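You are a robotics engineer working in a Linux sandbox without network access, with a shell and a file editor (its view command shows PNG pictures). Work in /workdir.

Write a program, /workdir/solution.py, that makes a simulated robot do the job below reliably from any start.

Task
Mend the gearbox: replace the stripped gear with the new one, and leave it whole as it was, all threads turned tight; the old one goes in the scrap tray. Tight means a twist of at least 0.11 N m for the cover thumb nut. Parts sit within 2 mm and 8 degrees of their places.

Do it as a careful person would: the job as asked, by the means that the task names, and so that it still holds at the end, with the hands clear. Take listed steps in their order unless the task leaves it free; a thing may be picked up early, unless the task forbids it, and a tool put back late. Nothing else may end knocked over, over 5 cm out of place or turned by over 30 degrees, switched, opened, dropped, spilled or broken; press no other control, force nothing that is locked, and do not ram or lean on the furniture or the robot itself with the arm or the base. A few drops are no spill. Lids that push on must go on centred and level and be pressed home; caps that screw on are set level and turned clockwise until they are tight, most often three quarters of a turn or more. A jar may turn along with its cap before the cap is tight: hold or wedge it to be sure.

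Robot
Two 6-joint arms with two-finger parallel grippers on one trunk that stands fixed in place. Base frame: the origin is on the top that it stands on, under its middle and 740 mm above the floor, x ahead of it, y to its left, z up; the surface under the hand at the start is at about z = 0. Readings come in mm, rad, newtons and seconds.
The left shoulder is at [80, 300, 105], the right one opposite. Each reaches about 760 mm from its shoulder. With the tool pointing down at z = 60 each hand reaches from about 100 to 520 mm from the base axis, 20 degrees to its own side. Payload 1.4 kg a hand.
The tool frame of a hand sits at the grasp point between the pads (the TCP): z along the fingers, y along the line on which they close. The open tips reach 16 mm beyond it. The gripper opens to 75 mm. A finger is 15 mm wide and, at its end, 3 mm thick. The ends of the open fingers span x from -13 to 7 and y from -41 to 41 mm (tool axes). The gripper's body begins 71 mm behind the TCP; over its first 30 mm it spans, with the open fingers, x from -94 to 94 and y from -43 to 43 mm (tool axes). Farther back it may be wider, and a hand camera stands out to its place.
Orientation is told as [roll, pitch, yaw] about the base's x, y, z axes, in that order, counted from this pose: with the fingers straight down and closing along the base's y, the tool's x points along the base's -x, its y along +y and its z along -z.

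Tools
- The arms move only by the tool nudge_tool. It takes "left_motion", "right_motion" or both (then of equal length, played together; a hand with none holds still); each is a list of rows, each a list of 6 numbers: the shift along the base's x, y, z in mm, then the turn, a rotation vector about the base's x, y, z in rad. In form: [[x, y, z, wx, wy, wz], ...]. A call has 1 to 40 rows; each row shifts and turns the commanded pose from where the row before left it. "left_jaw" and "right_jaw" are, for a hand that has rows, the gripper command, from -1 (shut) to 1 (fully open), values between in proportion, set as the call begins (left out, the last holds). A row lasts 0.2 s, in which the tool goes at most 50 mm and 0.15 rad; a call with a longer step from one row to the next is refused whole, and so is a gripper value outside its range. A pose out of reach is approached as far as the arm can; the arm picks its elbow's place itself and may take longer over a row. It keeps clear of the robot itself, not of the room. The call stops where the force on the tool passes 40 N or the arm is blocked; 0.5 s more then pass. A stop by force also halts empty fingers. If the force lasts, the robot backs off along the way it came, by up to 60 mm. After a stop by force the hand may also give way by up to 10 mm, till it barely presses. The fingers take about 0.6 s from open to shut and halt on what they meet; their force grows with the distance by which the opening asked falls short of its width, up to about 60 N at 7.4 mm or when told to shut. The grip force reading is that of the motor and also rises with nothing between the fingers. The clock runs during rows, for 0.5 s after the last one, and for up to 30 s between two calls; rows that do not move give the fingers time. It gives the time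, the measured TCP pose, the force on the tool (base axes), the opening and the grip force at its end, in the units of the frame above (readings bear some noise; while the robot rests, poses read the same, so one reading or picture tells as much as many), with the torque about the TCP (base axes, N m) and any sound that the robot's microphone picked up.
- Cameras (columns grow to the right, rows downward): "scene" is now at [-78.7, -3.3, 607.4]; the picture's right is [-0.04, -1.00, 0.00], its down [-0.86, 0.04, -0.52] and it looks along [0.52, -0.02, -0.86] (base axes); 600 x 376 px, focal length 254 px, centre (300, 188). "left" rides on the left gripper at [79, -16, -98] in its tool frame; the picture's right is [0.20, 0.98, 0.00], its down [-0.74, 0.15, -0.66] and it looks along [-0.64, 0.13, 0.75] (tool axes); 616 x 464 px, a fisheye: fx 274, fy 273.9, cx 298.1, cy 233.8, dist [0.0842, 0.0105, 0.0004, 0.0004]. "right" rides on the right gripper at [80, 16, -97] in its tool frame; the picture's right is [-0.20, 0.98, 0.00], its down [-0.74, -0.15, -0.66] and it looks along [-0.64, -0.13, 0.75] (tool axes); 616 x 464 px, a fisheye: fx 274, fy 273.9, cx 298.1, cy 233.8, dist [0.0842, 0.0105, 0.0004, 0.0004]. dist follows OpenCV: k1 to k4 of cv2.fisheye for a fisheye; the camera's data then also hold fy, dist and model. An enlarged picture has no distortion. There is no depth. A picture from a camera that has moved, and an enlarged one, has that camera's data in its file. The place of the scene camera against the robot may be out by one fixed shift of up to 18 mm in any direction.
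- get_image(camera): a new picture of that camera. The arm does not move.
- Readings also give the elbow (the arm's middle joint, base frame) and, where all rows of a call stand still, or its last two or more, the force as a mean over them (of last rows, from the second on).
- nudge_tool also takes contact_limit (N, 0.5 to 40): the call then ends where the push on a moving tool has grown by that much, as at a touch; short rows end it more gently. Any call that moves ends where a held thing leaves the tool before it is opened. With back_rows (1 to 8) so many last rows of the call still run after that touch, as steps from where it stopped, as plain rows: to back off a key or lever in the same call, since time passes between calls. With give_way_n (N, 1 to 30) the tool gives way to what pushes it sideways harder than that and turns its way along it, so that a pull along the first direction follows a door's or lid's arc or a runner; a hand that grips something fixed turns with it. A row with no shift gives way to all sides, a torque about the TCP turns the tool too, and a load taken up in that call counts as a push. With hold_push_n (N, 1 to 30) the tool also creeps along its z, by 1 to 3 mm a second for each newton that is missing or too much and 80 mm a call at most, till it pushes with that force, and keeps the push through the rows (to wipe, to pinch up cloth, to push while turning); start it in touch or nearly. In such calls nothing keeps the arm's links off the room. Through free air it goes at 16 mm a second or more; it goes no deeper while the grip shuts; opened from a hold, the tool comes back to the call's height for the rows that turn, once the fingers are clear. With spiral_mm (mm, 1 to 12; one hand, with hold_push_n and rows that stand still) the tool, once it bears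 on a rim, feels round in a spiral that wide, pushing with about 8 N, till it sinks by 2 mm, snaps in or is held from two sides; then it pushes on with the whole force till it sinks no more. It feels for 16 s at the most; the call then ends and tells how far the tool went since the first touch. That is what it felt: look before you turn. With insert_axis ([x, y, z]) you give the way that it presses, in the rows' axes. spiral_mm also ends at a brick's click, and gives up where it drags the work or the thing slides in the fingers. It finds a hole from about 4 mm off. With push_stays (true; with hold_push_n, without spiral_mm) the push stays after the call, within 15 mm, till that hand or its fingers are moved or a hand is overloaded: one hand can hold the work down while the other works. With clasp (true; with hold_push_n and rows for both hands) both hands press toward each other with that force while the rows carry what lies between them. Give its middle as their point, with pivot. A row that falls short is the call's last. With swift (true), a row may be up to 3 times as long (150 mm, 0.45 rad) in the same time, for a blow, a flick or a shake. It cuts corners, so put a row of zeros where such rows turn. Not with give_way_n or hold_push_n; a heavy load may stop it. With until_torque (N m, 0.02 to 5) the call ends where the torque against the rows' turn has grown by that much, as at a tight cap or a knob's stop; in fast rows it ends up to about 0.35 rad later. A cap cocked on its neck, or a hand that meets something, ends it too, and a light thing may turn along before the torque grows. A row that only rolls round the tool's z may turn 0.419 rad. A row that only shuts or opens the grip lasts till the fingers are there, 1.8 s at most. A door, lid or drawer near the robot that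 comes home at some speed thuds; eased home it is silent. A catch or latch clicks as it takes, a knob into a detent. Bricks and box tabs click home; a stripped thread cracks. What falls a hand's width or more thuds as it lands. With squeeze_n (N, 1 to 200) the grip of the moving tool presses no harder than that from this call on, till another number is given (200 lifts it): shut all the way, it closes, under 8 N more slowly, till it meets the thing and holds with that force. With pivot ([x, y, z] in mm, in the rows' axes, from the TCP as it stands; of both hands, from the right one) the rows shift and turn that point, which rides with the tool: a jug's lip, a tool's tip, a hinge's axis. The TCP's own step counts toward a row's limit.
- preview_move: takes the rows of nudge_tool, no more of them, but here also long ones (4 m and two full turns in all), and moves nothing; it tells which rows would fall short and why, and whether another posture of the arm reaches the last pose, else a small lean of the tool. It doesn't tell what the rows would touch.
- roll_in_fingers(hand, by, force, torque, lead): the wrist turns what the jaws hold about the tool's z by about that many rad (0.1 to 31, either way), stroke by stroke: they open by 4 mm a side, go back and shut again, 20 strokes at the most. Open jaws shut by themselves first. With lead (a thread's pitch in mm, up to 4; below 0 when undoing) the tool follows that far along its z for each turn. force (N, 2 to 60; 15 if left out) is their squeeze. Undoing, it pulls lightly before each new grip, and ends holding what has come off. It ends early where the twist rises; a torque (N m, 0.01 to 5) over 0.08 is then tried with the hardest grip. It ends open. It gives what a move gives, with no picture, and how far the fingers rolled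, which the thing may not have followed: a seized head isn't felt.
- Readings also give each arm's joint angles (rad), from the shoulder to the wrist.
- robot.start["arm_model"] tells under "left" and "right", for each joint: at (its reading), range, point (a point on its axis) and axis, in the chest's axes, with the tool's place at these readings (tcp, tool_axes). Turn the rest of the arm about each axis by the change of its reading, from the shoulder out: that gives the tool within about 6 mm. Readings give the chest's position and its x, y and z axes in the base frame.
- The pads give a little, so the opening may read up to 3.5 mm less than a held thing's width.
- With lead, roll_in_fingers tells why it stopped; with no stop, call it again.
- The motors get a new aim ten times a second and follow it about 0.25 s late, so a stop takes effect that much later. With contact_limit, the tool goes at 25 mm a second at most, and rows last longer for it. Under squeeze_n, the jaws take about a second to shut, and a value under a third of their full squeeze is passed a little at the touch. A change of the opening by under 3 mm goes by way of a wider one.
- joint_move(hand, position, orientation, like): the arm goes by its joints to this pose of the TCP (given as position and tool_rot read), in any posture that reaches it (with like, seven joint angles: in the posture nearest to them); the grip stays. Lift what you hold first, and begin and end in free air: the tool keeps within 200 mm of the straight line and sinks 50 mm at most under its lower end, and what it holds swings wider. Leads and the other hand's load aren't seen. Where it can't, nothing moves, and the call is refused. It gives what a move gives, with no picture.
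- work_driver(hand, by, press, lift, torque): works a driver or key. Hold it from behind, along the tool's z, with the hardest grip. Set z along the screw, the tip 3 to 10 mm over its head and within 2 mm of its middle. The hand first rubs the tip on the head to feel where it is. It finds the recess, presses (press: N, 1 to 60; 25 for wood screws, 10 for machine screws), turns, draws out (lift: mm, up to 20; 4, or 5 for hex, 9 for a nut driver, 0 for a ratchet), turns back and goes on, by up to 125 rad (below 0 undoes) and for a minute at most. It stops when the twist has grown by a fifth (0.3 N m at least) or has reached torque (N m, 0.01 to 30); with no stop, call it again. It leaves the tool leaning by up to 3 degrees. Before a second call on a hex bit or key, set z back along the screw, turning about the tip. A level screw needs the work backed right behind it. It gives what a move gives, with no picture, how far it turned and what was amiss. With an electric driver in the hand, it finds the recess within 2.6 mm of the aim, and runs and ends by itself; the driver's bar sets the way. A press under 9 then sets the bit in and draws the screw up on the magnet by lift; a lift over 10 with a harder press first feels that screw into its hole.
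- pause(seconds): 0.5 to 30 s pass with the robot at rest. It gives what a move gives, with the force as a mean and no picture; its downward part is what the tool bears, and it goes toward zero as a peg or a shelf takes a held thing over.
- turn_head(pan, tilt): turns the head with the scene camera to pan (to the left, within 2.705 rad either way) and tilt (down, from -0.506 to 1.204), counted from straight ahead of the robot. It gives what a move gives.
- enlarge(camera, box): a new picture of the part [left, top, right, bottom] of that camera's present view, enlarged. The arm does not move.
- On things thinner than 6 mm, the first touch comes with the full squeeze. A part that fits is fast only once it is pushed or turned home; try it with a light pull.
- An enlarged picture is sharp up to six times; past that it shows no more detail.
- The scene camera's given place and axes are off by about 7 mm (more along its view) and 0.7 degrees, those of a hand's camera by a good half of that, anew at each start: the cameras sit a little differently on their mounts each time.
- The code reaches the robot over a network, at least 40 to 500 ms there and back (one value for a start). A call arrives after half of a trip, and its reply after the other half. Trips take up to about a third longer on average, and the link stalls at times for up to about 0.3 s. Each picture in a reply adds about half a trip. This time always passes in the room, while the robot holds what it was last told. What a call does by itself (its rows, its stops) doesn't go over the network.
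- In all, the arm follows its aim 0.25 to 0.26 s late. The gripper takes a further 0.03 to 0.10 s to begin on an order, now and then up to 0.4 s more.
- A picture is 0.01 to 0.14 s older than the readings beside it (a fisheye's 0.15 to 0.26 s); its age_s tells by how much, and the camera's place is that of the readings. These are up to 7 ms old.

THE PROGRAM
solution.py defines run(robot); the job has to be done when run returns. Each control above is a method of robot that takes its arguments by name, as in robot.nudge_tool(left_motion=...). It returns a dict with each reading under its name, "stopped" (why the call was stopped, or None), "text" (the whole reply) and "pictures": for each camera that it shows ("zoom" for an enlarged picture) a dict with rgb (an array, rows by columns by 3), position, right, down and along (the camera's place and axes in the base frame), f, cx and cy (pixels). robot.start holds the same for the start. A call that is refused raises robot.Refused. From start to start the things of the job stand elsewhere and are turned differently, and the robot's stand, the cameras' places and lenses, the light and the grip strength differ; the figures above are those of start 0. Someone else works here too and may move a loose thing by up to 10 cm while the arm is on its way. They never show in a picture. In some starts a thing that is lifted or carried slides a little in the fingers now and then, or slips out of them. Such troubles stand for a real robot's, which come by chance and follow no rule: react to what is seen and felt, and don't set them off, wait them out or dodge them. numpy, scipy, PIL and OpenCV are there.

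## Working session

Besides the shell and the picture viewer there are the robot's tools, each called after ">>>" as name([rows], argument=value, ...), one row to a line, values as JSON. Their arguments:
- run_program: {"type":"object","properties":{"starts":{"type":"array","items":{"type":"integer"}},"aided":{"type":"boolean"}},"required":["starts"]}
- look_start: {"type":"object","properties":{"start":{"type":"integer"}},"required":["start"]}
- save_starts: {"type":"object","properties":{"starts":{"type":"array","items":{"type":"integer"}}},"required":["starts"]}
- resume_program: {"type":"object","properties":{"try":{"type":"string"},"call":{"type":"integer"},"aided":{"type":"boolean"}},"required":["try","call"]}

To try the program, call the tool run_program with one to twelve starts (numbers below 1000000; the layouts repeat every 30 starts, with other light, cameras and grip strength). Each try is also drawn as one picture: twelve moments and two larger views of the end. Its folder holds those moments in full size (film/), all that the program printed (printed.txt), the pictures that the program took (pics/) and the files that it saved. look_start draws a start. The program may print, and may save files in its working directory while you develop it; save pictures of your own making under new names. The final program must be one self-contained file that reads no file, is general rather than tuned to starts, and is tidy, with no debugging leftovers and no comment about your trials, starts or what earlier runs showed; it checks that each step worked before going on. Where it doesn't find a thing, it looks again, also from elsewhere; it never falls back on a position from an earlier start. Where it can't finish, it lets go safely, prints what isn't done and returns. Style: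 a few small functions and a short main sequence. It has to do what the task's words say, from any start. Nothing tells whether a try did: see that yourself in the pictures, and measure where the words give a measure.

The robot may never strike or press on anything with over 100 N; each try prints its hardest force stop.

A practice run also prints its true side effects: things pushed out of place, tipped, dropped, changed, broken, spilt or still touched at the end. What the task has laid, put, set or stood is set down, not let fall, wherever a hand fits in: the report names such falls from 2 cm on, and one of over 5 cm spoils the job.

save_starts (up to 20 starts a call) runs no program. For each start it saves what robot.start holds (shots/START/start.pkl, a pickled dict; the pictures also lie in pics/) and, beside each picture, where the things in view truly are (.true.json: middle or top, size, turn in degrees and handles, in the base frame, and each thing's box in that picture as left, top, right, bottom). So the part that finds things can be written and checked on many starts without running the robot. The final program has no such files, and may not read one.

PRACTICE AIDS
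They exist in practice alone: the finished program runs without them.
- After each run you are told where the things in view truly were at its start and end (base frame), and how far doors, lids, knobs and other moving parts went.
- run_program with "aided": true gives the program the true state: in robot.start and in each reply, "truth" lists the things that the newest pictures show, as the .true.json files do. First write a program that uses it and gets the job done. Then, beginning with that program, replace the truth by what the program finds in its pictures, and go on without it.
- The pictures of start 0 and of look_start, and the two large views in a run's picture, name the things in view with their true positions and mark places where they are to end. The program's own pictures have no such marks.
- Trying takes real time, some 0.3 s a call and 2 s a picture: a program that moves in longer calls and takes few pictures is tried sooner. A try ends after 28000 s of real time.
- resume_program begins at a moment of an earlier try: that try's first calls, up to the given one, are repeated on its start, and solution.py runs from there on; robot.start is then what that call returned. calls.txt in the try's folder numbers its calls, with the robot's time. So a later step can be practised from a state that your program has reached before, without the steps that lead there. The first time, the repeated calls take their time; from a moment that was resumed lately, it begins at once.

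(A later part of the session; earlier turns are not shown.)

```bash
cd /workdir; cat src/70_steps.py src/80_main.py; cat build.sh tools/devrun.py tools/exp_main.py tools/sum.py tools/tk.py tools/ed.py
```

```text
# ---------------------------------------------------------------- the steps of the job

STROKE = np.radians(200)
NUT_GRIP, NUT_OPENING = 7 * Z, 27.0
TIGHT = 0.24                                    # N m; the job asks for 0.11, and the readings are coarse


def over(part, height, yaw=ALONG):
    """The tool's pose that holds the part upright over its seat, with its underside at this height."""
    return grasp(part.seat * (1, 1, 0) + height * Z, yaw, righting_lean(part.held), part.held[:3, 3])


def grip_fitted(bench, part):
    """Take hold of a part that sits in the gearbox."""
    arm, T = bench.arm, grasp(part.seat + (part.neck + 0.7) * Z)
    bench.reach(shifted(T, (100 - carry(T, PAD)[2]) * Z), jaw=part.width + 13)
    bench.look()
    arm.move(shifted(T, 10 * Z), pace=10)
    if not bench.look():
        raise Trouble("the gearbox was lost from sight")
    arm.move(shifted(T, 2 * Z), T, pace=4)
    arm.settle(T, 0.8)
    bench.close_on(part, pose(part.seat), part.width)


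def lift_off(bench, part):
    """Draw a gear or the cover straight up off its pin or studs."""
    grip_fitted(bench, part)
    arm, start = bench.arm, bench.arm.tool
    arm.move(*[shifted(start, h * Z) for h in np.linspace(0, STUD_TOP + 5 - part.seat[2], 6)[1:]], pace=4, free=False)
    if arm.carried[2] < part.seat[2] + 15:
        raise Trouble(f"the {part.name} does not come off")
    part.fitted = False


def stroke_ends(arm, nut):
    """The yaws between which the wrist turns a nut, counterclockwise."""
    way = nut.seat - carry(inverse(arm.bench), arm.points[0])
    return np.arctan2(way[1], way[0]) + np.array([-0.5, 0.5]) * STROKE


def arc(point, start, end, along=PAD):
    """Poses of the tool that turn it about the vertical through a point."""
    return [grasp(point, yaw, along=along) for yaw in np.linspace(start, end, 7)[1:]]


def strokes(bench, nut, sense):
    """Set the open fingers round a nut for stroke after stroke, counterclockwise if `sense` is 1. Yields its yaws."""
    arm, point = bench.arm, nut.seat + NUT_GRIP
    start, end = stroke_ends(arm, nut)[::sense]
    middle = (start + end) / 2
    bench.reach(grasp(point + 16 * Z, end), jaw=NUT_OPENING)
    for yaws in [(end, middle), (middle, start)]:
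        bench.look()
        arm.move(*arc(point + 16 * Z, *yaws)[1::2], swift=True)
    bench.look()
    arm.move(grasp(point, start))
    for stroke in range(1, 31):
        arm.settle(grasp(point, start), 1.0, 2)
        yield start, end
        yaw = middle + wrapped(yaw_of(arm.tool) - middle)
        arm.move(grasp(point, yaw), *arc(point, yaw, start), jaw=NUT_OPENING, first=2, swift=True)
        if stroke % 3 == 0:
            bench.look()


def wind(arm, nut, start, end, **options):
    """Grip a nut on its stud and turn it."""
    arm.move(*arc(nut.seat + NUT_GRIP, start, end), jaw=0, squeeze=45, first=5, swift=True, free=False, **options)
    state(arm, 'turned') #dbg
    if abs(arm.gap - nut.width) > 2.5:
        nut.seen = nut.seat
        raise Trouble("the fingers missed the thumb nut")


def comes_up(arm):
    """Pull lightly, and tell whether the tool rises."""
    before = arm.tool
    arm.move(shifted(before, 4 * Z), shifted(before, 11 * Z), pace=4, free=False)
    note('pull', (arm.tool - before)[:3, 3], arm.force) #dbg
    return arm.tool[2, 3] - before[2, 3] > 4.5


def unscrew(bench, nut):
    """Undo a nut until a light pull lifts it."""
    arm = bench.arm
    for start, end in strokes(bench, nut, 1):
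        wind(arm, nut, start, end)
        held = inverse(arm.tool) @ pose(nut.seat + 4.3 * Z)
        if comes_up(arm):
            nut.held, nut.gap, nut.fitted, arm.load = pose(PAD * X + held[2, 3] * Z, DOWN), arm.gap, False, nut
            return
    raise Trouble("the thumb nut does not come off")


def tighten(arm, nut, start, idle):
    """Turn a nut on in small steps. Tells whether it came tight; `idle` is the twist that the wrist reads anyway."""
    arm.jaws(0, 200, rest=2)
    twists = [0.0]
    for angle in np.radians(np.arange(5, 100, 5)):
        arm.move(grasp(nut.seat + NUT_GRIP, start - angle), free=False)
        twists.append(arm.torque[2] - idle)
        note('twist', np.degrees(angle).round(), round(twists[-1], 2), np.degrees(arm.lead[5]).round(2), arm.gap) #dbg
        if min(twists[-2:]) > TIGHT or twists[-1] > 1.5 * TIGHT:
            return abs(arm.gap - nut.width) < 2.5
        if len(twists) > 7 and max(twists[-4:]) < TIGHT / 3:
            break
    return False


def screw_down(bench, nut, loose):
    """Run a started nut down its stud until it seems snug, and tighten it. It runs freely for `loose` strokes at least."""
    arm, twists, snug = bench.arm, [0.08], not loose
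    for count, (start, end) in enumerate(strokes(bench, nut, -1)):
        idle = np.percentile(twists, 40)
        if snug and tighten(arm, nut, start, idle):
            return bench.let_go()
        if not snug:
            wind(arm, nut, start, end, until_torque=0.4 if count < loose else 0.15)
            twists += [] if arm.reply["stopped"] else [arm.torque[2]]
        snug = not snug and (bool(arm.reply["stopped"]) or twists[-1] > idle + 0.09 or count > 14)
    raise Trouble("the thumb nut does not come tight")


def over_tray(bench, gear, middle):
    """The tool's pose that sets the held gear down in the tray, in its middle if that can be reached."""
    heights, body = bench.heights(), hand_points(25)[hand_points(25)[:, 2] < -40]
    for aside in (0, 14):
        choices = [bench.release_at(gear, middle + (0, aside, 4), yaw) for yaw in np.radians([90, 45, 0, 135, -45, -90])]
        choices = [T for T in choices if bench.arm.margin(T, shifted(T, 50 * Z), opening=25) > 0.02]
        if choices:
            return max(choices, key=lambda T: min(bench.chart.clearance(heights, carry(T, body)), 15))
    raise Trouble("the scrap tray is out of reach")


def scrap(bench, gear):
    """Set the held gear down in the middle of the tray."""
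    views = bench.sweep(None)
    for _ in range(30):
        middle = bench.chart.tray()
        if middle is None:
            next(views, None)
            continue
        T = over_tray(bench, gear, middle)
        bench.reach(shifted(T, 50 * Z))
        bench.survey()
        note('tray', middle, bench.chart.tray(), truth(bench, 'scrap tray')) #dbg
        if bench.chart.tray() is not None and length(bench.chart.tray() - middle) < 10:
            bench.set_down(gear, shifted(T, bench.chart.tray() - middle))
            bench.survey()
            note('tray', bench.chart.tray(), truth(bench, 'scrap tray'), truth(bench, gear)) #dbg
            if bench.chart.tray() is None or length((bench.chart.tray() - gear.seen)[:2]) < 32:
                return
            raise Trouble("the stripped gear is not in the tray")
    raise Trouble("the scrap tray was not found")


def centre(bench, part, aim, yaw):
    """Bring the held part to a point by what the camera sees, the cover also in line with the gearbox."""
    arm = bench.arm
    for attempt in range(4):
        miss, askew = aim - arm.carried, 0 if part.round else -yaw_of(arm.tool @ part.held)
        if attempt == 3 or attempt and length([*miss * (1, 1, 0.3), 40 * askew]) < 0.6:
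            return
        if length(miss) > 5:
            arm.move(over(part, aim[2] + 1, yaw), free=False)
        else:
            arm.creep(part.held[:3, 3], miss, askew)
        bench.look()


def thread_takes(bench, nut):
    """Turn the nut, pressed onto its stud, by one stroke. Tells whether it then holds against a light pull."""
    arm, (first, last) = bench.arm, stroke_ends(bench.arm, nut)
    point = nut.seat * (1, 1, 0) + (arm.carried[2] - 4) * Z
    arm.move(*arc(point, last, first, nut.held[:3, 3]), jaw=0, squeeze=35, free=False)
    if not comes_up(arm):
        return True
    arm.move(*arc(point + 18 * Z, first, last, nut.held[:3, 3]), swift=True)
    bench.look()
    bench.gauge()
    return False


def dab(bench, part, yaw, spread):
    """Dab the held part onto its pin or stud, each time where the hole most likely is. Tells whether it went on."""
    arm, top = bench.arm, part.seat * (1, 1, 0) + part.entry * Z
    spots = 0.2 * np.dstack(np.meshgrid(*[np.arange(-15, 16)] * 2, [0]))
    odds, heights = np.exp(-0.5 * length(spots / (0.7 * spread, spread, 1)) ** 2), []
    for _ in range(int(6 * spread)):
        centre(bench, part, top + spots.reshape(-1, 3)[gaussian_filter(odds, 2).argmax()] + 2 * Z, yaw)
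        note('aim', spots.reshape(-1, 3)[gaussian_filter(odds, 2).argmax()], 'at', arm.carried - top, np.degrees(yaw_of(arm.tool @ part.held)).round(2)) #dbg
        arm.dip(arm.carried[2] - part.entry + 7)
        note('dip', arm.carried - top, arm.force) #dbg
        if arm.carried[2] < part.entry - 2.5 and part not in bench.nuts:
            return True
        bench.look()
        note('landed', arm.carried - top, np.degrees(yaw_of(arm.tool @ part.held)).round(2), truth(bench, part)) #dbg
        odds *= 1 - 0.7 * np.exp(-2 * length(spots - (arm.carried - top) * (1, 1, 0)) ** 2)
        heights.append(arm.carried[2])
        if part not in bench.nuts:
            arm.dip(-2.5)
        elif thread_takes(bench, part):
            return True
    part.held = shifted(part.held, np.clip(np.median(heights) - part.entry, -3, 3) * Z)
    return False


def find_hole(bench, part, yaw=ALONG):
    """Get the held part started on its pin or stud."""
    bench.reach(over(part, STUD_TOP + 7, yaw))
    bench.look()
    bench.gauge()
    for spread in (0.6, 0.8, 1.2, 1.6):
        bench.arm.move(over(part, part.entry + 7, yaw), pace=6)
        bench.look()
        bench.gauge()
        bench.arm.move(over(part, part.entry + 3, yaw))
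        bench.look()
        if dab(bench, part, yaw, spread):
            return
    raise Trouble(f"the {part.name} does not find its place")


def seat(bench, part):
    """Put a gear or the cover onto its seat; where it catches, twist it a little."""
    arm = bench.arm
    find_hole(bench, part)
    for twist_by in (0, 0.15, -0.15, 0.3, -0.3, 0):
        arm.move(over(part, part.seat[2] - 4, ALONG + twist_by * part.round), pace=3, free=False, rest=2)
        bench.look()
        note('seat', part.name, arm.carried - part.seat, arm.force, truth(bench, part)) #dbg
        if arm.carried[2] < part.seat[2] + 2.5:
            part.fitted = True
            return bench.let_go()
    raise Trouble(f"the {part.name} does not go down")


def remove(bench, part):
    """Take a part off the gearbox and lay it on the bench."""
    if part.fitted:
        (unscrew if part in bench.nuts else lift_off)(bench, part)
    if bench.arm.load:
        bench.park(part)
    if part.place is None:
        bench.find(part)


def discard(bench, gear):
    """Take the stripped gear off and put it in the scrap tray."""
    if gear.fitted:
        lift_off(bench, gear)
    if not bench.arm.load:
        bench.fetch(gear)
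    scrap(bench, gear)


def fit(bench, part):
    """Fetch a gear or the cover and put it in its place."""
    if not part.fitted:
        bench.fetch(part)
        seat(bench, part)


def fasten(bench, nut):
    """Fetch a nut, start it on its stud and screw it tight."""
    loose = 0 if nut.fitted else 8
    if not nut.fitted:
        bench.fetch(nut)
        find_hole(bench, nut, stroke_ends(bench.arm, nut)[1])
        nut.fitted = True
        bench.let_go()
    screw_down(bench, nut, loose)


def recover(bench, part):
    """After a trouble: get the hand clear and empty, and see whether the part is in its place."""
    arm = bench.arm
    if arm.load and not arm.holds:
        part.seen, part.place, arm.load = arm.carried, None, None
    if arm.load:
        bench.rise()
        bench.survey()
        part.fitted = False
        return bench.park(part)
    bench.let_go()
    if part.place is None:
        part.fitted = bench.sits(part)


def persist(bench, step, part):
    """Do a step, and take it up again after each trouble."""
    trouble = None
    for _ in range(6):
        try:
            if trouble:
                recover(bench, part)
            return step(bench, part)
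        except (Trouble, bench.arm.robot.Refused) as error:
            trouble = error
            note('TROUBLE', step.__name__, error, truth(bench, part)) #dbg
    raise Trouble(trouble)


def withdraw(bench):
    """Let go, if need be after laying down what is held, and take the hand clear."""
    arm = bench.arm
    try:
        if arm.load:
            recover(bench, arm.load)
    except (Trouble, arm.robot.Refused) as trouble:
        print(f"Could not lay the part down: {trouble}")
    arm.load = None
    bench.travel(shifted(inverse(arm.bench) @ arm.home, 30 * Z))


def run(robot):
    bench = Bench(robot)
    steps = [(remove, part) for part in (*bench.nuts, bench.cover, bench.output)] + [(discard, bench.old)]
    steps += [(fit, part) for part in (bench.new, bench.output, bench.cover)] + [(fasten, nut) for nut in bench.nuts]
    try:
        bench.find_gearbox()
        while steps:
            persist(bench, *steps[0])
            checkpoint(bench, f'{steps[0][0].__name__} {steps[0][1].name}') #dbg
            steps.pop(0)
        print("The gearbox is mended.")
    except (Trouble, robot.Refused) as trouble:
        print(f"Stopped: {trouble}. Not done:", ", ".join(f"{step.__name__} the {part.name}" for step, part in steps))
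        note('FAILED', trouble) #dbg
    withdraw(bench)
#!/bin/bash
# usage: build.sh [checkpoint.pkl]
cat src/[1-8]*.py tools/devrun.py > solution.py
if [ -n "$1" ]; then echo "BLOB='$(base64 -w0 $1)'" >> solution.py; else echo "BLOB=None" >> solution.py; fi
cat exp.py >> solution.py
python3 -c "import ast;ast.parse(open('solution.py').read())"
python3 -m pyflakes solution.py 2>/dev/null | head
# development wrapper: records replies, pictures and checkpoints
import pickle as _pickle, time as _time, traceback as _tb
np.set_printoptions(precision=2,suppress=True,linewidth=200)
_NOTES=open('notes.txt','w')
_CALLS=[0]
_SPY=[None]
def note(*a):
    print(f'[{_CALLS[0]}]',*a,file=_NOTES,flush=True)
class Spy:
    def __init__(s,robot): s._r=robot;s.start=robot.start;s.Refused=robot.Refused;s.truth=robot.start.get('truth');s.G=None;s.last=robot.start;s.seen();_SPY[0]=s
    def seen(s):
        for t in s.truth or []:
            if t['name']=='gear cover' and s.G is None: s.G=np.array(t['centre'])*[1,1,0]
    def __getattr__(s,name):
        def call(**kw):
            r=getattr(s._r,name)(**kw);_CALLS[0]+=1
            if r.get('truth') is not None: s.truth=r['truth'];s.seen()
            std=('stopped','text','time_s','truth','pictures','chest position','chest axes','head pan, tilt','arm_model')
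            ex={k:v for k,v in r.items() if k not in std and not k.startswith(('left_','right_')) and 'joints allow' not in k}
            ex.pop('stops so far',0)
            if name=='nudge_tool' and (ex or r['stopped']): note('   !!',str(r['stopped'])[:90],{k:str(v)[:90] for k,v in ex.items() if 'stopped' not in k})
            s.last=r
            return r
        return call
_NAMES={'thumb nut':'cover thumb nut','cover':'gear cover','output gear':'steel output gear'}
def truth(b,part):
    s=_SPY[0];n=part if isinstance(part,str) else _NAMES.get(part.name,part.name)
    if s.G is None: return ''
    return 'TRUE '+' '.join(f"{(np.array(t['centre'])-s.G).astype(int)}t{t['tilt']}" for t in s.truth or [] if t['name']==n and 'centre' in t and 'tilt' in t)
def deg(e): return np.r_[e[:3],np.degrees(e[3:])]
def state(a,tag=''):
    T=a.tool;note(tag,'t',a.reply['time_s'],'p',T[:3,3],'rpy',np.degrees(Rotation.from_matrix(T[:3,:3]@DOWN).as_euler('xyz')).round(1),'F',a.force,'T',a.torque,'gap',a.gap)
_SHOTS=open('shots.pkl','wb')
_picture=Arm.picture
def _logged_picture(a,*args,**kw):
    p=_picture(a,*args,**kw);d=dict(list(_SPY[0].last['pictures'].values())[-1]);d['rgb']=cv2.imencode('.png',np.asarray(d['rgb'],np.uint8))[1]
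    _pickle.dump(dict(call=_CALLS[0],data=d,hand=a.hand,tool=a.tool,camera=a.camera,gap=a.gap,q=a.q,bench=a.bench,truth=_SPY[0].truth,G=_SPY[0].G,cast=Picture.cast,load=a.load and (a.load.name,a.load.held)),_SHOTS);_SHOTS.flush()
    return p
Arm.picture=_logged_picture
def _parts(b): return [*b.nuts,b.cover,b.output,b.old,b.new]
def checkpoint(b,tag=''):
    import zlib
    a=b.arm;d={k:v for k,v in a.__dict__.items() if k not in('robot','lens','load','reply')}
    P=[{k:getattr(p,k) for k in('fitted','place','held','gap','seen')} for p in _parts(b)]
    load=_parts(b).index(a.load) if a.load else None
    open(f'cp{_CALLS[0]}.pkl','wb').write(zlib.compress(_pickle.dumps((_CALLS[0],d,P,load,b.chart.__dict__,Picture.cast,_SPY[0].G))));note('CHECKPOINT',tag,'t',a.reply['time_s'],'real',_time.strftime('%H:%M:%S'))
def blank(robot):
    b=Bench.__new__(Bench);init=Arm.__init__;Arm.__init__=lambda s,r,h:None;b.__init__(robot);Arm.__init__=init
    a=b.arm;a.robot=robot;a.hand='right';a.load=None;return b
def _lens(robot):
    return Picture(dict(rgb=np.zeros((464,616,3)),right=X,down=Y,along=Z,position=0*X,f=274.,fy=273.9,cx=298.1,cy=233.8,dist=np.array([0.0842,0.0105,0.0004,0.0004]),model='fisheye'))
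def restore(robot,blob):
    import base64,zlib
    n,d,P,load,chart,Picture.cast,_SPY[0].G=_pickle.loads(zlib.decompress(base64.b64decode(blob)));_CALLS[0]=n
    b=blank(robot);a=b.arm;a.__dict__.update(d);b.chart.__dict__.update(chart);a.lens=_lens(robot)
    for p,v in zip(_parts(b),P): p.__dict__.update(v)
    a.load=None if load is None else _parts(b)[load];a.take(robot.start)
    return b
_TAKES=open('takes.pkl','wb')
_command=Arm.command
def _logged_command(a,*args,**kw):
    try: return _command(a,*args,**kw)
    finally: _pickle.dump(dict(call=_CALLS[0],t=a.reply['time_s'],q=a.q,lead=a.lead,F=a.force,T=a.torque,J=a.chain(a.q)[1],tool=a.tool,gap=a.gap,stopped=a.reply['stopped'],goal=args[0][-1],wanted=args[1][-1],stick=a.stick,free=kw.get('free',True)),_TAKES);_TAKES.flush()
Arm.command=_logged_command
def guarded(f):
    def run(robot):
        try: f(Spy(robot))
        except Exception: note(_tb.format_exc()[-900:])
        note('END t',_SPY[0].last.get('time_s'),'real',_time.strftime('%H:%M:%S'))
    return run
run=guarded(run)
import sys,glob,re
import numpy as np
for d in sorted(glob.glob(f'/workdir/runs/{sys.argv[1]}_start*'),key=lambda s:int(s.split('start')[-1])):
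    L=open(d+'/notes.txt').read().split('\n');seg=[];c=dict(aim=0,turned=0,twist=0,stop=0);tw=[]
    for l in L:
        w=l.split()
        if len(w)<2: continue
        if w[1] in c: c[w[1]]+=1
        if w[1]=='twist': last=w[2:4]
        if w[1]=='!!': c['stop']+=1
        if w[1]=='CHECKPOINT':
            if w[2]=='fit': seg.append(f"{w[3]}:{c['aim']}")
            if w[2]=='fasten': seg.append(f"nut:{c['aim']}d/{c['turned']}s/{c['stop']}x/{c['twist']}t={last[1]}")
            if w[2]=='remove' and w[3]=='thumb': seg.append(f"off:{c['turned']}")
            c={k:0 for k in c}
    print(d.split('/')[-1],' '.join(seg))
    for l in L:
        if 'TROUBLE' in l or 'FAILED' in l or 'Traceback' in l or ('!!' in l and 'torque' not in l and 'twist' not in l): print('     ',l[:170])
import sys;sys.path.insert(0,'/workdir/tools')
from dev import *
run,lo,hi=sys.argv[1],int(sys.argv[2]),int(sys.argv[3]);rows=[]
for t in takes(run):
    if lo<=t['call']<=hi: rows.append((t['call'],0,f"[{t['call']}] p {t['tool'][:3,3].round(1)} tilt {np.degrees(np.arccos(-t['tool'][2,2])).round(1)} miss {np.degrees(t['goal']-t['q']).round(1)} lead {np.degrees(t['wanted']).round(1)} F {t['F'].round(0)}"))
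for l in open(glob.glob(f'/workdir/runs/{run}*/notes.txt')[0]):
    if l[0]=='[' and l[1].isdigit():
        c=int(l[1:l.index(']')])
        if lo<=c<=hi: rows.append((c,1,'      '+l.rstrip()[:150]))
for r in sorted(rows,key=lambda r:r[:2]): print(r[2])
def sub(f,a,b):
    s=open(f).read();assert s.count(a)==1,(f,a,s.count(a));open(f,'w').write(s.replace(a,b))
def cut(f,a,z,b=''):
    s=open(f).read();i=s.index(a);j=s.index(z,i+1) if z else len(s);open(f,'w').write(s[:i]+b+s[j:])
g,v,m,a,si,b,st,ma=['/workdir/src/'+n for n in('10_geometry.py','20_vision.py','30_models.py','40_arm.py','50_sight.py','60_bench.py','70_steps.py','80_main.py')]
```

```bash
cd /workdir; ls runs | tail -5; ls runs/036*; head -c 3000 runs/036*/printed.txt; echo; head -c 2500 runs/036*/notes.txt; python3 tools/sum.py 035
```

```text
035_start54
035_start55
035_start57
035_start59
036_start37
calls.txt
film
film.png
notes.txt
pics
printed.txt
shots.pkl
solution.py
takes.pkl

[1] 90 120 -40 [ -16.  -34.  151.   63.   90. -106.] 0.0 right hand would fall short: row 3 (row 3: the arm would meet the robot's body; short by 66.0 mm and 0.0 rad; no clear posture reaches the last pose from here; it does with the tool turned by [-0.524, 0.0, 0.0]
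[2] 90 120 0 [ 18. -25. 147.  59.  90. -72.] 0.0 every row is in reach
[3] 90 120 36 [ 45. -21. 144.  56.  90. -45.] 0.0 every row is in reach
[4] 90 120 70 [ 69. -19. 143.  56.  90. -21.] 0.0 right hand would fall short: row 3 (row 3: the arm would meet the robot's body; short by 47.0 mm and 0.0 rad; no clear posture reaches the last pose from here)
[5] 90 120 100 [ 90. -21. 144.  57.  90.   0.] 0.0 right hand would fall short: row 1, 3 (row 1: the arm would meet the robot's body; short by 4.0 mm and 0.017 rad; no clear posture reaches the last pose from here; it does with the tool turned by [0.0, -0.524, 
[6] 90 105 -40 [ -13.  -39.  153.   66.   90. -103.] 0.0 right hand would fall short: row 2, 3 (row 2: joint 4 at its end (1 is at the shoulder); short by 5.0 mm and 0.0 rad; no clear posture reaches the last pose from here; it does with the tool turned by [0.0, 0.52
[7] 90 105 0 [ 20. -29. 149.  61.  90. -70.] 0.0 right hand would fall short: row 3 (row 3: the arm would meet the robot's body; short by 39.0 mm and 0.0 rad; no clear posture reaches the last pose from here; it does with the tool turned by [-0.262, 0.0, 0.0]
[8] 90 105 36 [ 45. -25. 146.  58.  90. -45.] 0.0 every row is in reach
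[9] 90 105 70 [ 69. -23. 146.  58.  90. -21.] 0.0 right hand would fall short: row 3 (row 3: the arm would meet the robot's body; short by 57.0 mm and 0.0 rad; no clear posture reaches the last pose from here)
[10] 90 105 100 [ 89. -25. 147.  58.  90.  -1.] 0.0 right hand would fall short: row 1, 3 (row 1: the arm would meet the robot's body; short by 4.0 mm and 0.017 rad; no clear posture reaches the last pose from here; it does with the tool turned by [-0.524, 0.0, 
[11] 90 90 -40 [ -8. -43. 154.  69.  90. -98.] 0.0 right hand would fall short: row 2, 3 (row 2: joint 4 at its end (1 is at the shoulder); short by 21.0 mm and 0.0 rad; no clear posture reaches the last pose from here)
[12] 90 90 0 [ 22. -34. 151.  63.  90. -68.] 0.0 right hand would fall short: row 3 (row 3: the arm would meet the robot's body; short by 81.0 mm and 0.0 rad; no clear posture reaches the last pose from here; it does with the tool turned by [-0.367, 0.367, 0.
[13] 90 90 36 [ 46. -29. 149.  60.  90. -44.] 0.0 right hand wou035_start33 off:11 off:11 new:3 output:2 cover:1 nut:1d/10s/1x/8t=0.25 nut:2d/11s/2x/14t=0.29
035_start36 off:11 off:11 new:1 output:1 cover:1 nut:2d/11s/2x/11t=0.25 nut:1d/13s/5x/39t=0.28
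035_start37 off:11 off:11 new:1 output:1
      [304] TROUBLE fit the cover is out of reach TRUE [-172  -30   17]t0
      [306] TROUBLE fit the cover is out of reach TRUE [-172  -30   17]t0
      [308] TROUBLE fit the cover is out of reach TRUE [-172  -30   17]t0
      [310] TROUBLE fit the cover is out of reach TRUE [-172  -30   17]t0
      [312] TROUBLE fit the cover is out of reach TRUE [-172  -30   17]t0
      [314] TROUBLE fit the cover is out of reach TRUE [-172  -30   17]t0
      [314] FAILED the cover is out of reach
035_start39 off:11 off:11 new:1 output:1 cover:1 nut:1d/12s/3x/27t=0.28 nut:1d/14s/6x/46t=0.33
035_start41 off:11 off:11 new:1 output:1 cover:1 nut:1d/10s/1x/10t=0.34 nut:1d/12s/2x/16t=0.37
035_start42 off:11 off:11 new:1 output:1 cover:1 nut:1d/10s/0x/10t=0.32 nut:1d/11s/0x/7t=0.32
035_start46 off:11 off:11 new:2 output:1 cover:1 nut:2d/13s/4x/25t=0.37 nut:15d/11s/2x/11t=0.4
035_start51 off:11 off:11 new:1 output:1 cover:1 nut:1d/11s/2x/18t=0.26 nut:1d/11s/3x/21t=0.33
035_start54 off:11 off:11 new:2 output:3 cover:1 nut:2d/11s/1x/6t=0.26 nut:1d/11s/3x/24t=0.26
035_start55 off:11 off:11 new:1 output:1 cover:3 nut:1d/11s/1x/10t=0.28 nut:1d/11s/1x/9t=0.37
035_start57 off:11 off:11 new:3 output:3 cover:1 nut:3d/11s/2x/17t=0.33 nut:1d/13s/4x/35t=0.27
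      [209] TROUBLE fit the arm did not get where it was sent TRUE [ 90 229   7]t0
      [225] TROUBLE fit the fingers missed the new gear TRUE [ 90 229   7]t0
035_start59 off:11 off:11 new:1 output:3 cover:1 nut:1d/12s/3x/21t=0.28 nut:1d/11s/2x/13t=0.39
```

```bash
cd /workdir; grep -n "gauge\|landed\|aim\|pull\|touch\|closed\|hover" runs/035_start46/notes.txt | tail -90 | cut -c1-190
```

```text
114:[253] touch True -0.44 [0.6 0.  4.8]
115:[255] closed 12.5 12.4
117:[259] gauge [ 1.12 -0.01 26.01] by [ 0.87 -0.01  0.    0.    0.    0.  ] 0.97 at [ -1.19 -20.64  94.21] TRUE [  0 -20 107]t0
119:[262] gauge [ 1.12 -0.01 26.01] by [0. 0. 0. 0. 0. 0.] 0.97 at [ -0.7  -18.9   80.72] TRUE [  0 -19  94]t1
123:[272] aim [0. 0. 0.] at [ 0.42 -0.13  1.79] 0.42
129:[279] hover cover [  -0.7  -150.91   -0.79] by [-0.29  0.77 -0.65  0.71  0.3   0.11] 0.07 TRUE [  -1 -151   17]t0
130:[284] touch True 2.16 [ 0.1 -0.6  7. ]
131:[286] closed 37.9 37.6
133:[290] gauge [ 2.82 -0.27 35.54] by [-0.03 -0.27  0.58  0.96  0.61 -0.55] 0.78 at [ 1.94  0.58 91.61] TRUE [  3   1 108]t1
135:[293] gauge [ 4.27  0.01 34.11] by [ 1.44  0.28 -1.42  0.08  0.78  0.09] 0.72 at [-0.33 -2.32 67.06] TRUE [ 0 -1 82]t0
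140:[305] aim [0. 0. 0.] at [-0.16 -0.38  1.4 ] -0.16
146:[312] hover thumb nut [-80.69  -1.31  -0.44] by [-0.28 -1.09  0.74 -0.26 -0.28  0.55] 0.08 TRUE [-81  46   7]t0 [-81  -1   7]t0
147:[318] touch True 1.11 [-0.4 -0.5  7.4]
148:[320] closed 15.2 14.7
150:[324] gauge [ 1.32 -0.36 22.34] by [-1.29 -0.36  0.8   0.   -0.12  0.  ] 0.06 at [ -1.45 -39.34  92.68] TRUE [-81  46   7]t0 [ -1 -41 100]t1
152:[327] gauge [ 1.19 -0.44 22.51] by [-0.13 -0.09  0.17  0.01 -0.06 -0.  ] 0.06 at [ -0.5  -40.03  91.96] TRUE [-81  46   7]t0 [  0 -42  99]t1
157:[340] aim [0. 0. 0.] at [ 0.08 -0.32  1.72] 130.6
160:[342] landed [ 0.86 -1.72 -0.45] 130.56 TRUE [-81  46   7]t0 [  1 -45  94]t5
161:[344] pull [ 0.69  0.98 11.79] [-0.8 -1.  -2.8]
163:[347] gauge [ 0.38 -0.43 22.59] by [-0.81  0.01  0.08 -0.01 -0.11 -0.  ] 0.08 at [ -0.59 -42.23  99.07] TRUE [-81  46   7]t0 [  0 -44 107]t5
166:[351] aim [0. 0. 0.] at [0.01 0.28 1.18] 130.92
169:[353] landed [-0.77  1.2  -2.11] 131.33 TRUE [-81  46   7]t0 [  0 -42  92]t5
170:[355] pull [-1.1  -0.21  0.52] [ -5.3  -1.  -15.5]
223:[444] hover thumb nut [-81.32  47.17  -0.06] by [-1.07 -0.68  0.48 -0.09 -0.01  0.28] 0.06 TRUE [-81  46   7]t0 [  0 -42  87]t0
224:[451] touch True 1.08 [ 0.6 -0.5  6.7]
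225:[453] closed 14.1 14.7
227:[457] gauge [ 0.79 -0.64 23.9 ] by [-1.67 -0.64  1.62  0.   -0.14 -0.  ] 0.09 at [-2.28 44.7  91.6 ] TRUE [ -1  43 100]t0 [  0 -42  87]t0
229:[460] gauge [ 0.6  -0.72 24.15] by [-0.18 -0.08  0.25  0.01 -0.06 -0.  ] 0.07 at [-1.14 43.74 91.34] TRUE [  1  41 100]t0 [  0 -42  87]t0
234:[472] aim [0. 0. 0.] at [-0.38 -0.73  1.81] 146.42
237:[474] landed [-0.27 -0.65 -1.01] 146.36 TRUE [ 2 39 94]t1 [  0 -42  87]t0
238:[476] pull [-0.08  0.04 10.7 ] [-1.5  0.2 -2.1]
240:[479] gauge [ 0.65 -0.69 24.08] by [ 0.05  0.03 -0.07  0.01 -0.05 -0.  ] 0.06 at [ 1.1  40.35 98.84] TRUE [  3  38 108]t0 [  0 -42  87]t0
244:[489] aim [0.  0.2 0. ] at [-0.17  0.15  2.69] 146.7
247:[491] landed [ 0.01 -0.51 -0.96] 146.9 TRUE [ 2 40 94]t1 [  0 -42  87]t0
248:[493] pull [-0.27  0.53 10.19] [-2.4  0.8 -2.5]
250:[496] gauge [ 0.67 -0.66 24.04] by [ 0.02  0.03 -0.04  0.01 -0.02 -0.  ] 0.05 at [-0.11 41.43 99.73] TRUE [  2  39 109]t0 [  0 -42  87]t0
254:[506] aim [0.  0.4 0. ] at [0.2  0.58 2.79] 146.57
257:[508] landed [ 0.01  0.31 -0.97] 146.4 TRUE [ 2 40 94]t1 [  0 -42  87]t0
258:[510] pull [ 1.41  0.34 10.43] [-1.1 -0.6 -2.1]
260:[513] gauge [ 0.58 -0.68 24.14] by [-0.1  -0.02  0.1   0.01 -0.   -0.  ] 0.05 at [-0.15 42.3  98.81] TRUE [  2  40 108]t0 [  0 -42  87]t0
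262:[516] gauge [ 0.79 -0.67 23.85] by [ 0.21  0.01  0.68  0.01 -0.05 -0.  ] 0.05 at [ 0.79 42.42 92.78] TRUE [  2  40 101]t0 [  0 -42  87]t0
265:[522] aim [0. 0. 0.] at [0.08 0.1  1.61] 146.55
268:[524] landed [ 0.52 -0.38 -0.72] 146.53 TRUE [ 2 40 94]t1 [  0 -42  87]t0
269:[526] pull [ 1.8   0.36 10.92] [ 0.1 -0.1 -1.3]
271:[529] gauge [ 0.73 -0.63 23.95] by [-0.06  0.04  0.1   0.01  0.05 -0.  ] 0.05 at [ 1.29 42.8  99.43] TRUE [  3  41 108]t0 [  0 -42  87]t0
274:[535] aim [-0.2  0.2  0. ] at [0.34 0.44 1.94] 146.34
277:[537] landed [-0.24  1.13 -0.88] 146.27 TRUE [ 1 41 94]t1 [  0 -42  87]t0
278:[539] pull [-0.77  0.8   8.99] [-0.5 -0.9 -2. ]
280:[542] gauge [ 0.61 -0.69 24.1 ] by [-0.12 -0.06  0.15  0.01  0.02 -0.  ] 0.05 at [ 0.77 43.96 98.23] TRUE [  2  42 107]t1 [  0 -42  87]t0
283:[548] aim [-0.2  0.   0. ] at [-0.6   0.11  1.  ] 146.49
286:[550] landed [-0.83 -0.12 -1.02] 146.53 TRUE [ 1 40 94]t1 [  0 -42  87]t0
287:[552] pull [-0.56 -1.68  9.12] [ 0.4  1.4 -1.5]
289:[555] gauge [ 0.69 -0.69 23.96] by [ 0.08 -0.01 -0.14  0.01 -0.03 -0.  ] 0.05 at [-1.8  41.19 96.79] TRUE [  0  39 106]t1 [  0 -42  87]t0
293:[565] aim [0.  0.2 0. ] at [-0.27  0.3   2.27] 146.49
296:[567] landed [-0.27  0.07 -0.83] 146.26 TRUE [ 1 40 94]t0 [  0 -42  87]t0
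297:[569] pull [-1.47 -0.78  9.82] [-0.7  0.  -2.5]
299:[572] gauge [ 0.68 -0.68 23.96] by [-0.02  0.02  0.01  0.01 -0.02 -0.  ] 0.05 at [-0.29 41.16 98.4 ] TRUE [  1  39 107]t0 [  0 -42  87]t0
301:[575] gauge [ 0.78 -0.65 23.82] by [ 0.1   0.02  0.71  0.01 -0.03 -0.  ] 0.06 at [ 0.66 42.47 93.94] TRUE [  2  40 103]t1 [  0 -42  87]t0
304:[581] aim [0. 0. 0.] at [-0.3  -0.15  1.23] 146.8
307:[583] landed [-0.78 -0.94 -0.77] 146.84 TRUE [ 1 39 94]t1 [  0 -42  87]t0
308:[585] pull [-1.76 -1.29  9.91] [-1.   0.7 -2.7]
310:[588] gauge [ 0.68 -0.67 23.95] by [-0.1  -0.02  0.13  0.   -0.03 -0.  ] 0.06 at [-0.94 40.44 99.38] TRUE [  0  38 108]t1 [  0 -42  87]t0
314:[598] aim [0.  0.2 0. ] at [-0.59 -0.34  2.18] 146.68
317:[600] landed [-0.39 -0.18 -0.88] 146.85 TRUE [ 1 40 94]t1 [  0 -42  87]t0
318:[602] pull [ 0.71  1.07 13.49] [-2.8 -1.1 -1.4]
320:[605] gauge [ 0.62 -0.66 24.02] by [-0.06  0.02  0.08  0.01  0.04 -0.  ] 0.05 at [ 0.98 42.71 99.37] TRUE [  3  40 108]t1 [  0 -42  87]t0
324:[613] aim [0.2 0.6 0. ] at [-0.23  1.35  0.88] 146.62
327:[615] landed [ 0.94  1.   -0.98] 146.69 TRUE [ 3 41 94]t0 [  0 -42  87]t0
328:[617] pull [0.82 0.42 9.12] [ 2.7  2.1 -0.3]
330:[620] gauge [ 0.72 -0.66 23.89] by [ 0.11 -0.   -0.13  0.01 -0.   -0.  ] 0.06 at [ 2.24 41.41 98.51] TRUE [  4  39 107]t1 [  0 -42  87]t0
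334:[630] aim [ 0.4 -0.2  0. ] at [0.33 0.56 2.1 ] 147.18
337:[632] landed [ 1.42  0.28 -0.93] 147.17 TRUE [ 3 40 94]t1 [  0 -42  87]t0
338:[634] pull [ 0.42 -0.07 10.03] [-1.4 -1.3 -1.8]
340:[637] gauge [ 0.56 -0.73 24.05] by [-0.16 -0.08  0.16  0.01 -0.06 -0.  ] 0.07 at [ 1.23 41.31 99.13] TRUE [  3  39 108]t1 [  0 -42  87]t0
342:[639] aim [-0.2  0.6  0. ] at [-0.09  0.78  3.5 ] 146.78
345:[641] landed [-0.03  0.34 -0.98] 146.89 TRUE [ 2 40 94]t1 [  0 -42  87]t0
346:[643] pull [ 0.43 -0.37 10.12] [-1.3 -0.5 -2.4]
348:[646] gauge [ 0.66 -0.68 23.94] by [ 0.1   0.05 -0.11  0.01  0.01 -0.  ] 0.06 at [ 2.5  41.66 98.87] TRUE [  4  39 108]t1 [  0 -42  87]t0
352:[656] aim [ 0.4 -0.8  0. ] at [ 0.41 -1.17  2.33] 146.83
355:[658] landed [-0.07 -1.99 -0.85] 146.86 TRUE [ 2 38 94]t1 [  0 -42  87]t0
356:[660] pull [-0.76 -2.09  8.63] [-0.1  0.8 -3.2]
358:[663] gauge [ 0.44 -0.74 24.13] by [-0.22 -0.06  0.19  0.01  0.   -0.  ] 0.05 at [-2.47 40.68 95.95] TRUE [ -1  38 105]t1 [  0 -42  87]t0
362:[673] aim [ 0.4 -0.6  0. ] at [ 1.02 -0.73  1.28] 146.95
365:[675] landed [ 1.65 -0.08 -1.13] 147.0 TRUE [ 3 40 94]t0 [  0 -42  87]t0
366:[677] pull [ 1.22 -1.47  9.05] [-1.6 -0.4 -2.3]
368:[680] gauge [ 0.42 -0.73 24.15] by [-0.02  0.01  0.02  0.01  0.06 -0.  ] 0.05 at [ 0.92 42.2  99.  ] TRUE [  3  40 108]t1 [  0 -42  87]t0
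370:[683] gauge [ 2.18  0.05 22.08] by [ 1.76  0.78 -1.14  0.    0.13 -0.  ] 0.3 at [ 1.33 39.28 95.66] TRUE [  2  39 103]t1 [  0 -42  87]t0
373:[686] aim [0. 0. 0.] at [ 0.1  -0.11  2.08] 146.73
376:[688] landed [-0.56  0.43 -1.35] 146.51 TRUE [ 0 42 92]t0 [  0 -42  87]t0
377:[690] pull [-1.01 -0.59  1.01] [ -4.5   0.4 -11.2]
```

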